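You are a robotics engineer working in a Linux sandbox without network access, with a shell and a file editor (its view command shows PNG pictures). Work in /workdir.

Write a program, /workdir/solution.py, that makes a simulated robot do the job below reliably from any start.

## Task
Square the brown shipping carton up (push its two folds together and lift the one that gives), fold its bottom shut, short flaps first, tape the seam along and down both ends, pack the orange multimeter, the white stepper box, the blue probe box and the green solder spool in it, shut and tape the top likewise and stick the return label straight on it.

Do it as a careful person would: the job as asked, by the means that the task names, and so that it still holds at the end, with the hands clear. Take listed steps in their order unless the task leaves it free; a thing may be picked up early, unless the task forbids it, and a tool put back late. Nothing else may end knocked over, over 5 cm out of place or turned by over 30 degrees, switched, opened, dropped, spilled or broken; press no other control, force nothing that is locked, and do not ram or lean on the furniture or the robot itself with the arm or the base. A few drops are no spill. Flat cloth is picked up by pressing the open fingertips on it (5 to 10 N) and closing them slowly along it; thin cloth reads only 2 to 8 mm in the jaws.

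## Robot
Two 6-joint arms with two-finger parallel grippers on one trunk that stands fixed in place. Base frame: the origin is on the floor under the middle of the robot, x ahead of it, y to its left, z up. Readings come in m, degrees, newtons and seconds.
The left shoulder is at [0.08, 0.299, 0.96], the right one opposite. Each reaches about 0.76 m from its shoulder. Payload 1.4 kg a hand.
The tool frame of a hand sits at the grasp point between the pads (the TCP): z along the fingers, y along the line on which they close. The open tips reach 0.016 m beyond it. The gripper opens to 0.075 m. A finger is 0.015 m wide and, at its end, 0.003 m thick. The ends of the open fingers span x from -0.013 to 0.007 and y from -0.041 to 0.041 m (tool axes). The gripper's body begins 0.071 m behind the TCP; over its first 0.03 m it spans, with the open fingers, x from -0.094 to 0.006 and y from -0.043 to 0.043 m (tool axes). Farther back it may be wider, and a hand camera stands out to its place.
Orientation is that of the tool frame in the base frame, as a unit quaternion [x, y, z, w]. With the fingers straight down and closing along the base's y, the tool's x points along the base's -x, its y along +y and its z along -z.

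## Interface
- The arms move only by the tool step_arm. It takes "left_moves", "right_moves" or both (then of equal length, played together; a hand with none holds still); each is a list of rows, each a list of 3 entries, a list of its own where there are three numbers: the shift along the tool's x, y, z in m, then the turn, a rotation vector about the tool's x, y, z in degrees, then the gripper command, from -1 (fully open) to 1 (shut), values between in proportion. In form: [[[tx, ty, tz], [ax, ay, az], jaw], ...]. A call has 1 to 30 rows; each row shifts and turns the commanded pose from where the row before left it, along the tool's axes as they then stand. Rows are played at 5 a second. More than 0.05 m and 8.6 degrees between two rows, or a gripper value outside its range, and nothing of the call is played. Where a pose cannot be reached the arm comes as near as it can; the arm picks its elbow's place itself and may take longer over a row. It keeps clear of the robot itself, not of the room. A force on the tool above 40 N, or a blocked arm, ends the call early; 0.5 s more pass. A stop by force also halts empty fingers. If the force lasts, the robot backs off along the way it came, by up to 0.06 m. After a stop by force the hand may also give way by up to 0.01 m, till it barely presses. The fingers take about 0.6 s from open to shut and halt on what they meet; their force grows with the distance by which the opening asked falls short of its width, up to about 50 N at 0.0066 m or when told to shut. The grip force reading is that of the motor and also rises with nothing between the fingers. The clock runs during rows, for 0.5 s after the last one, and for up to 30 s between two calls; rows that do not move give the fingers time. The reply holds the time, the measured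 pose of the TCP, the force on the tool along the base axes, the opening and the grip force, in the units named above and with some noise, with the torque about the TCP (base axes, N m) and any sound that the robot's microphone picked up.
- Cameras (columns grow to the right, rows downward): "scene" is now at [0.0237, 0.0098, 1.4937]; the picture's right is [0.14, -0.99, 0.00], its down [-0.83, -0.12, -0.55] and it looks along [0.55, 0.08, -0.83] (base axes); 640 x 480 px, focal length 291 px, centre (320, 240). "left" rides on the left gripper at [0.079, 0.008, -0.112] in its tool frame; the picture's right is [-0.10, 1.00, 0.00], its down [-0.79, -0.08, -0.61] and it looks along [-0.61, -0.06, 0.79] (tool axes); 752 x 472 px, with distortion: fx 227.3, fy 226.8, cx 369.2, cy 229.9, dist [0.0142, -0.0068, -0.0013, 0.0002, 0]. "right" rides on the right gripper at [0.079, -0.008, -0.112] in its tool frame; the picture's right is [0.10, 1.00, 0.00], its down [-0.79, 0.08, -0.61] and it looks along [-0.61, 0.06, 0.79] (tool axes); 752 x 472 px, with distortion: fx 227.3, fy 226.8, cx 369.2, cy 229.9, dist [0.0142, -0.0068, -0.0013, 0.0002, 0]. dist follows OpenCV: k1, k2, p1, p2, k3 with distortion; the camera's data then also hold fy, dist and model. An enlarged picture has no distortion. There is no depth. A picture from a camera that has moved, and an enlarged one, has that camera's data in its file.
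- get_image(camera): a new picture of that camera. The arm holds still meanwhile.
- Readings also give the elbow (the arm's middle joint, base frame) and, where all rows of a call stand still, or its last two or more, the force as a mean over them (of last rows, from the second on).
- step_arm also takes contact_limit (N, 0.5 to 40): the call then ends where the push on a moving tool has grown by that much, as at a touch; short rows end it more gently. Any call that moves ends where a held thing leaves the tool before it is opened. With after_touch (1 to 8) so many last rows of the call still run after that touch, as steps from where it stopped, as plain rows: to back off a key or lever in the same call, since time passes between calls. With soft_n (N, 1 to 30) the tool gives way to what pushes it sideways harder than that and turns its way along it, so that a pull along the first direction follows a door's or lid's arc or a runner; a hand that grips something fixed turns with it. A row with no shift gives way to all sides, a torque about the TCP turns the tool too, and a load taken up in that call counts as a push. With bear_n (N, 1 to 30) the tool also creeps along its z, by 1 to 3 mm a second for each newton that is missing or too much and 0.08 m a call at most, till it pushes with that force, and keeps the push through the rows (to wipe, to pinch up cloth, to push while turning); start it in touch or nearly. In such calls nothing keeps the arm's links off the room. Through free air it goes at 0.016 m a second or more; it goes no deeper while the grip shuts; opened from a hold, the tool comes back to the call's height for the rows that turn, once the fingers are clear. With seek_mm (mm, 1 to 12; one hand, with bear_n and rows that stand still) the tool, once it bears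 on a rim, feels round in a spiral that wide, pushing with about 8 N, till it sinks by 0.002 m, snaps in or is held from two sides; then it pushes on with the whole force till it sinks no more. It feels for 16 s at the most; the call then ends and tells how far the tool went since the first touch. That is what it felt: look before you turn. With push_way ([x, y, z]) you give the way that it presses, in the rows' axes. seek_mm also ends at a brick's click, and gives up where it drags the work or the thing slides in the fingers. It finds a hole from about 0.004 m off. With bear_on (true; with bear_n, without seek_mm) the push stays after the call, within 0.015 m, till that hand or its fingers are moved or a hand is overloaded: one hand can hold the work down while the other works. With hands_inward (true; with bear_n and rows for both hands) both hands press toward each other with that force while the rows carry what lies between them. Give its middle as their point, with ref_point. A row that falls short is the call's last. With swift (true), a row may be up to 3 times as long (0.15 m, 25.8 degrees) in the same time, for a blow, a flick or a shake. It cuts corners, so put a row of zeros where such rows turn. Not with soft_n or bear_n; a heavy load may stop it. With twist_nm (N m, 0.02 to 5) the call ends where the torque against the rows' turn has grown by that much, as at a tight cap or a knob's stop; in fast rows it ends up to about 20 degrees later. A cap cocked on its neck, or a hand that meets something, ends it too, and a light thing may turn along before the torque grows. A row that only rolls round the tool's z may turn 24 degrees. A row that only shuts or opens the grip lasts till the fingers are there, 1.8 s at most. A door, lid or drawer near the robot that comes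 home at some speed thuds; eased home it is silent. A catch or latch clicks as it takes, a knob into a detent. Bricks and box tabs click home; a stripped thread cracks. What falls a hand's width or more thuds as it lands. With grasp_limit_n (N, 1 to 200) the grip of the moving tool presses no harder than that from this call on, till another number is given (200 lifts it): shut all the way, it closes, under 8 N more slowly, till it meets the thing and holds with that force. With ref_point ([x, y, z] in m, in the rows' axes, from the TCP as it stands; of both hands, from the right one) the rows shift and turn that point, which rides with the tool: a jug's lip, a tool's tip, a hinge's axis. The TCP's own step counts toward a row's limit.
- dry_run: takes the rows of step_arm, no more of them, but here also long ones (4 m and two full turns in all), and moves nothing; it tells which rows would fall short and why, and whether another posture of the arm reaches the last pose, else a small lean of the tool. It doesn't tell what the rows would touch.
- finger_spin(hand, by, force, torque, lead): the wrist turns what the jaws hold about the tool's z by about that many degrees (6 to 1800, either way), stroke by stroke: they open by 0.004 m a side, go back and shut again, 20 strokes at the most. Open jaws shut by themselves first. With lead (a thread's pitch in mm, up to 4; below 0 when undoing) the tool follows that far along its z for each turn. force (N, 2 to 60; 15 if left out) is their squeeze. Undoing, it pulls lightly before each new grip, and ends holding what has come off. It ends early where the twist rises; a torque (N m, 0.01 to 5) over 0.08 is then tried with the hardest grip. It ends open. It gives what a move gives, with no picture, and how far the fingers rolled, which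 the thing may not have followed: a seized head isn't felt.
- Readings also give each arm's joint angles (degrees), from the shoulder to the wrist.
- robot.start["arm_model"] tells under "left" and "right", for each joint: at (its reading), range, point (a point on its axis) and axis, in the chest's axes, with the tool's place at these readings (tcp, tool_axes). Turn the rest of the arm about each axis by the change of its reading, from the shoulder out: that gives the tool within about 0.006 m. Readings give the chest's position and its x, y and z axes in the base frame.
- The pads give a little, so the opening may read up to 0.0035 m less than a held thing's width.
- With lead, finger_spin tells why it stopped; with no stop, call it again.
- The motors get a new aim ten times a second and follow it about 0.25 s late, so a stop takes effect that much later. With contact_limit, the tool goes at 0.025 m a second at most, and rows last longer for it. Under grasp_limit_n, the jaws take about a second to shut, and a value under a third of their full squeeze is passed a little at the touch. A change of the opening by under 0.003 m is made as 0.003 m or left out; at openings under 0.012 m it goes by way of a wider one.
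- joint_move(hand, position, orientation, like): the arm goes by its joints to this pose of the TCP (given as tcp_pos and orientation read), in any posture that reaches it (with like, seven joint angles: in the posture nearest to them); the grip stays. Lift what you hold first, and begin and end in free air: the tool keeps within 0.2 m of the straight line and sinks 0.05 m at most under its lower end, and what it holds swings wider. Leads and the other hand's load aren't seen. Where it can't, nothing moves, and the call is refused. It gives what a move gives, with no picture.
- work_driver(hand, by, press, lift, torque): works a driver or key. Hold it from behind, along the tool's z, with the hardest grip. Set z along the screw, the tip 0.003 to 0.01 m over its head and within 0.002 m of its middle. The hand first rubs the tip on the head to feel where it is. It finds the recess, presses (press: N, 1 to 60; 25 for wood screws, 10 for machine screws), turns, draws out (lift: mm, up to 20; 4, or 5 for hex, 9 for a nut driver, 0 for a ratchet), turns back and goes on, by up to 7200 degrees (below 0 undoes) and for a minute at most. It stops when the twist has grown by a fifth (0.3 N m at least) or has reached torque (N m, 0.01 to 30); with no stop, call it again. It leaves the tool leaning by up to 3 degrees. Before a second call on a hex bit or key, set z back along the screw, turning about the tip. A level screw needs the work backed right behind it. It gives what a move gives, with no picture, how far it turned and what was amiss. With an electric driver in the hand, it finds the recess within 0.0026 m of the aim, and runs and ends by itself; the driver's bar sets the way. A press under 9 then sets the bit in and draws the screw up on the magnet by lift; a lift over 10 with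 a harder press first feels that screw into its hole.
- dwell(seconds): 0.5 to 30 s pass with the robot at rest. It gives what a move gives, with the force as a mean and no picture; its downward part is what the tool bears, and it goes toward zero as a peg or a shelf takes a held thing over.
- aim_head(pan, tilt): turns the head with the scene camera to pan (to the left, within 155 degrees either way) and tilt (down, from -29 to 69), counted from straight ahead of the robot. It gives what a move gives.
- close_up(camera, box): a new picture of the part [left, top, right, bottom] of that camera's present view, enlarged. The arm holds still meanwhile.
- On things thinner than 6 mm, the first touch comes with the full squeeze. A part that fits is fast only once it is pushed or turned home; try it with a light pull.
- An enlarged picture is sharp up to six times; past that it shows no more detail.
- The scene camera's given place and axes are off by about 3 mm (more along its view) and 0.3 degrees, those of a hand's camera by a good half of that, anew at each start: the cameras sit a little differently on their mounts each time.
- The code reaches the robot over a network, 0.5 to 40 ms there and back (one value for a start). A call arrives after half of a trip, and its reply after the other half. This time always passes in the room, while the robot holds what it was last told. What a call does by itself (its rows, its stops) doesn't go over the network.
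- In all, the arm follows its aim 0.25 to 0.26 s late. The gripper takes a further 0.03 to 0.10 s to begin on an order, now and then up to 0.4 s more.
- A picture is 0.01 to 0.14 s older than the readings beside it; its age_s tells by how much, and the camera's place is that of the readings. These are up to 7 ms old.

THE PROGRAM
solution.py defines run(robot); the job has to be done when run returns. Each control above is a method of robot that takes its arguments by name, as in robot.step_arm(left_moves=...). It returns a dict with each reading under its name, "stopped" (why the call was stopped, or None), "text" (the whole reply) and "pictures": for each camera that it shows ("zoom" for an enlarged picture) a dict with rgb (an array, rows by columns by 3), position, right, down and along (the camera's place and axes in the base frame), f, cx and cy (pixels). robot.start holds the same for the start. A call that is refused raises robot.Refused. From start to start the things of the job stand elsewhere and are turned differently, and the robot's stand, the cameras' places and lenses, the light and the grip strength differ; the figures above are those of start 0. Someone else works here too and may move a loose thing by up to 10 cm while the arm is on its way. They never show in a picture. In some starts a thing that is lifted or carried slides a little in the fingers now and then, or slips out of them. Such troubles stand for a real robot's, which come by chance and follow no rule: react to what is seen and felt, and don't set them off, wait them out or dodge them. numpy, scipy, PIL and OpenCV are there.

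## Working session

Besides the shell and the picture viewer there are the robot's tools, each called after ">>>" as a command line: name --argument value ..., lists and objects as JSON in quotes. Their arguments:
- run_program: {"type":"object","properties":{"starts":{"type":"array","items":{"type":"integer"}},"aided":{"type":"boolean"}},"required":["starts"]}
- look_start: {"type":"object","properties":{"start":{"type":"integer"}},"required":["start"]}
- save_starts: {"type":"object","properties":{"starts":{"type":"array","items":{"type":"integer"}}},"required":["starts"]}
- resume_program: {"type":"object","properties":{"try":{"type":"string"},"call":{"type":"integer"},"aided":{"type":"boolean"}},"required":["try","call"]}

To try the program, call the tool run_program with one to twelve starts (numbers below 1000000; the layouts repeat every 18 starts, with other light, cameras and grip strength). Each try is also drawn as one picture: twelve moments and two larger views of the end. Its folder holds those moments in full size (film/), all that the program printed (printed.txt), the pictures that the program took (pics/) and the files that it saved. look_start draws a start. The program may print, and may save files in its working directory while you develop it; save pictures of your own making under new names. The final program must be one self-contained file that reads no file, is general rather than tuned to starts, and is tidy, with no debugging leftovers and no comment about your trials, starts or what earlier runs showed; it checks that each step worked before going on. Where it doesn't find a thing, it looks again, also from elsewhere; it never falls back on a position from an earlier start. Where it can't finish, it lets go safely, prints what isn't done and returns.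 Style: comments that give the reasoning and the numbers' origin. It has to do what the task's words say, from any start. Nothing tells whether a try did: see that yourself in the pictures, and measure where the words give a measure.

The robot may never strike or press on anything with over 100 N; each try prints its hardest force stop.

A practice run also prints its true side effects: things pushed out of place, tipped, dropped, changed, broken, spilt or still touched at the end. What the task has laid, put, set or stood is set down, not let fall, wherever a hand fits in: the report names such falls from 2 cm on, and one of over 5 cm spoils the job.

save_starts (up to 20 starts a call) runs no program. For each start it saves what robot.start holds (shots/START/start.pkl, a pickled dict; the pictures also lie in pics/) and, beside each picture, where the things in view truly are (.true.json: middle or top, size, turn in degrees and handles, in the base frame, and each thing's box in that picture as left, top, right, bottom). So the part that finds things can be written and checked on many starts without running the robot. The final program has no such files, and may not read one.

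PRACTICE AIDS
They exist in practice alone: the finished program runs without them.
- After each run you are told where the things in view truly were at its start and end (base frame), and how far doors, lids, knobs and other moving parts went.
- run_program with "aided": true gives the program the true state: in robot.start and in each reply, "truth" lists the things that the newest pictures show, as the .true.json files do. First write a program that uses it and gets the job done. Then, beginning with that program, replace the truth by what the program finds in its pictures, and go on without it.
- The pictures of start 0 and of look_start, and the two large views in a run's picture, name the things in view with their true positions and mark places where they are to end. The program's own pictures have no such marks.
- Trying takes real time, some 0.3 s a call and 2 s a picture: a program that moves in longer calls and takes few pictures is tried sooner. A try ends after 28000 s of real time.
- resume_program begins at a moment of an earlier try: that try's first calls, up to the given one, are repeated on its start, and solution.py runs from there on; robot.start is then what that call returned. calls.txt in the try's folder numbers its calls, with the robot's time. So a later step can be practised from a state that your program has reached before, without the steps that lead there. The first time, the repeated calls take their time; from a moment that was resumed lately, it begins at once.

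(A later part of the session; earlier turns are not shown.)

View /workdir/pics/m.png

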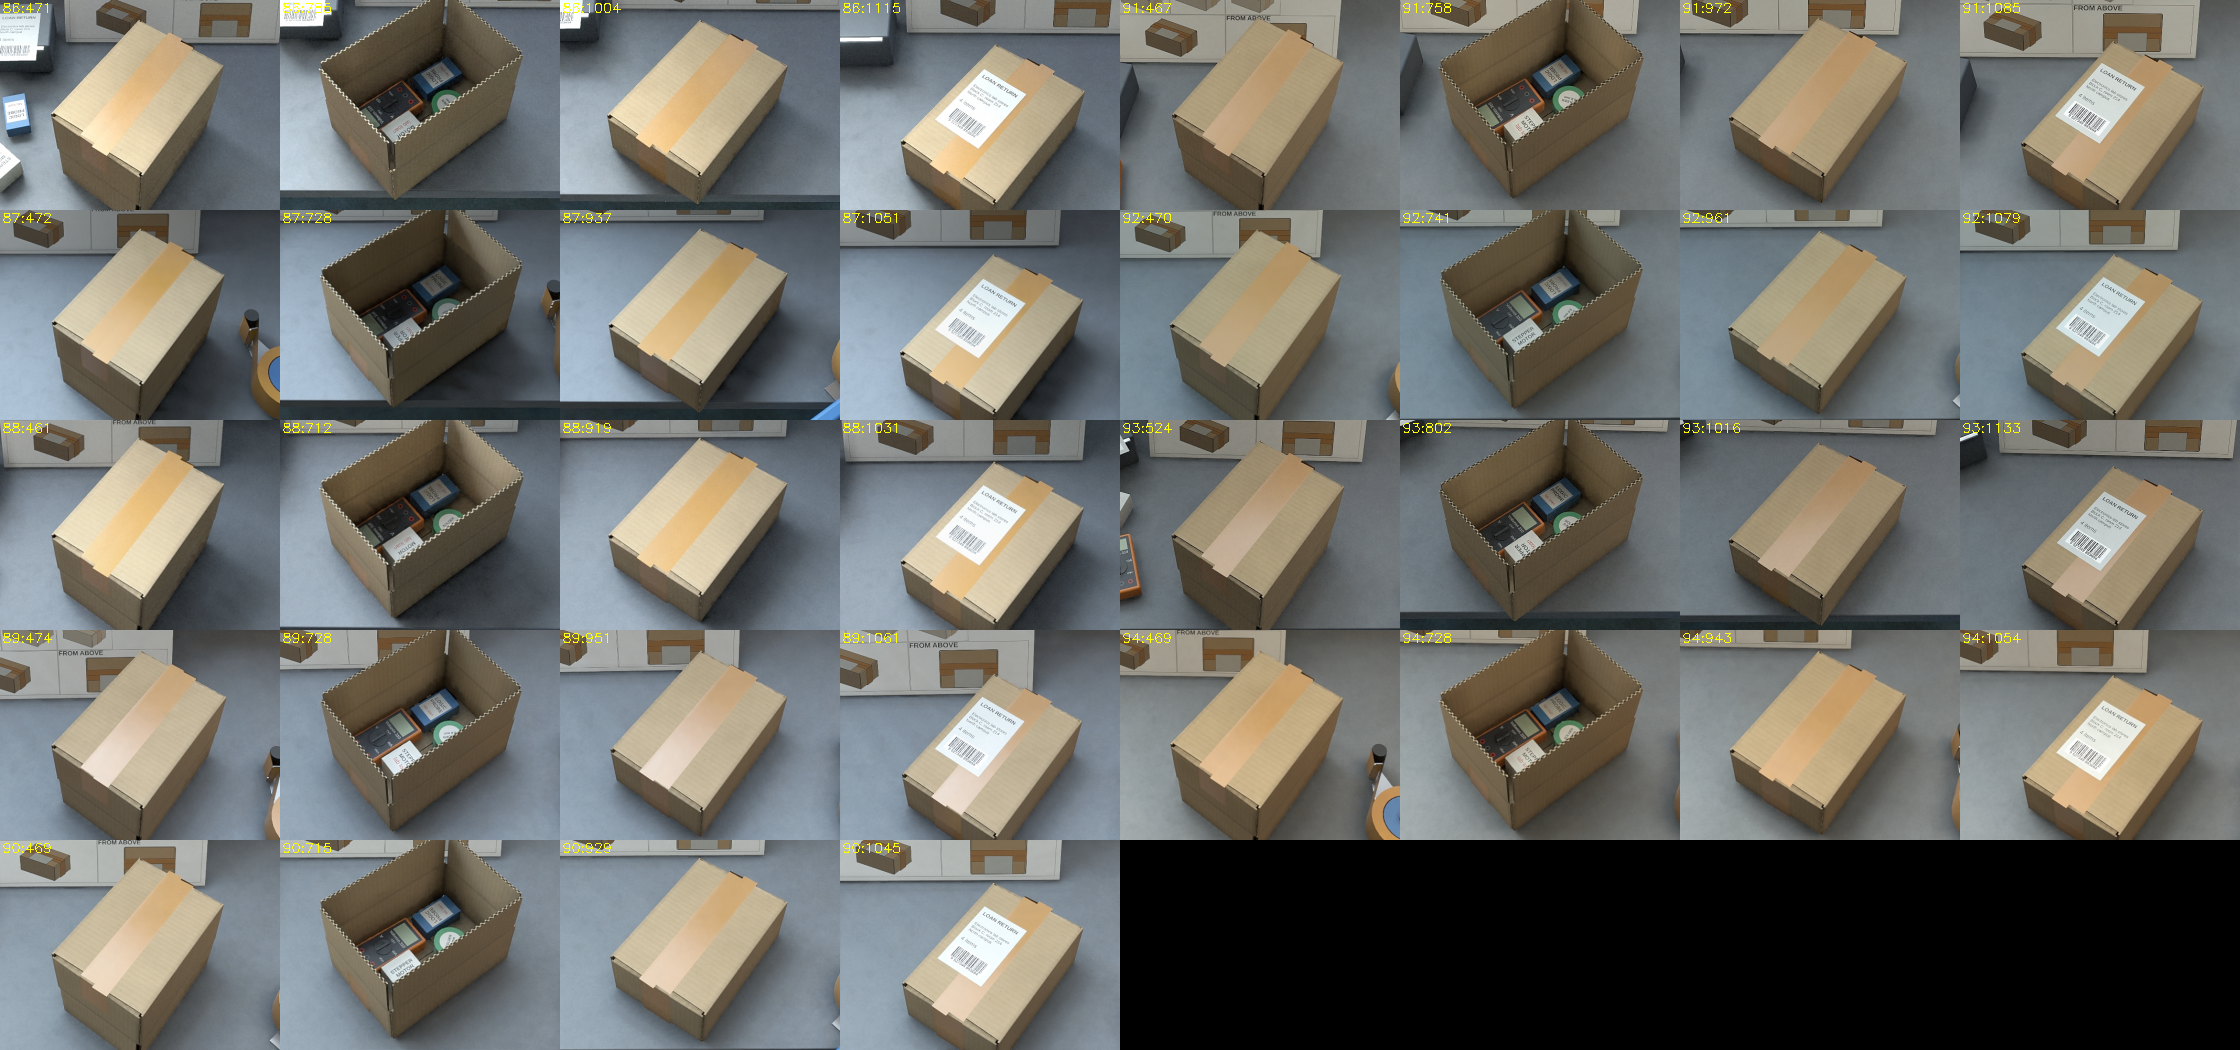

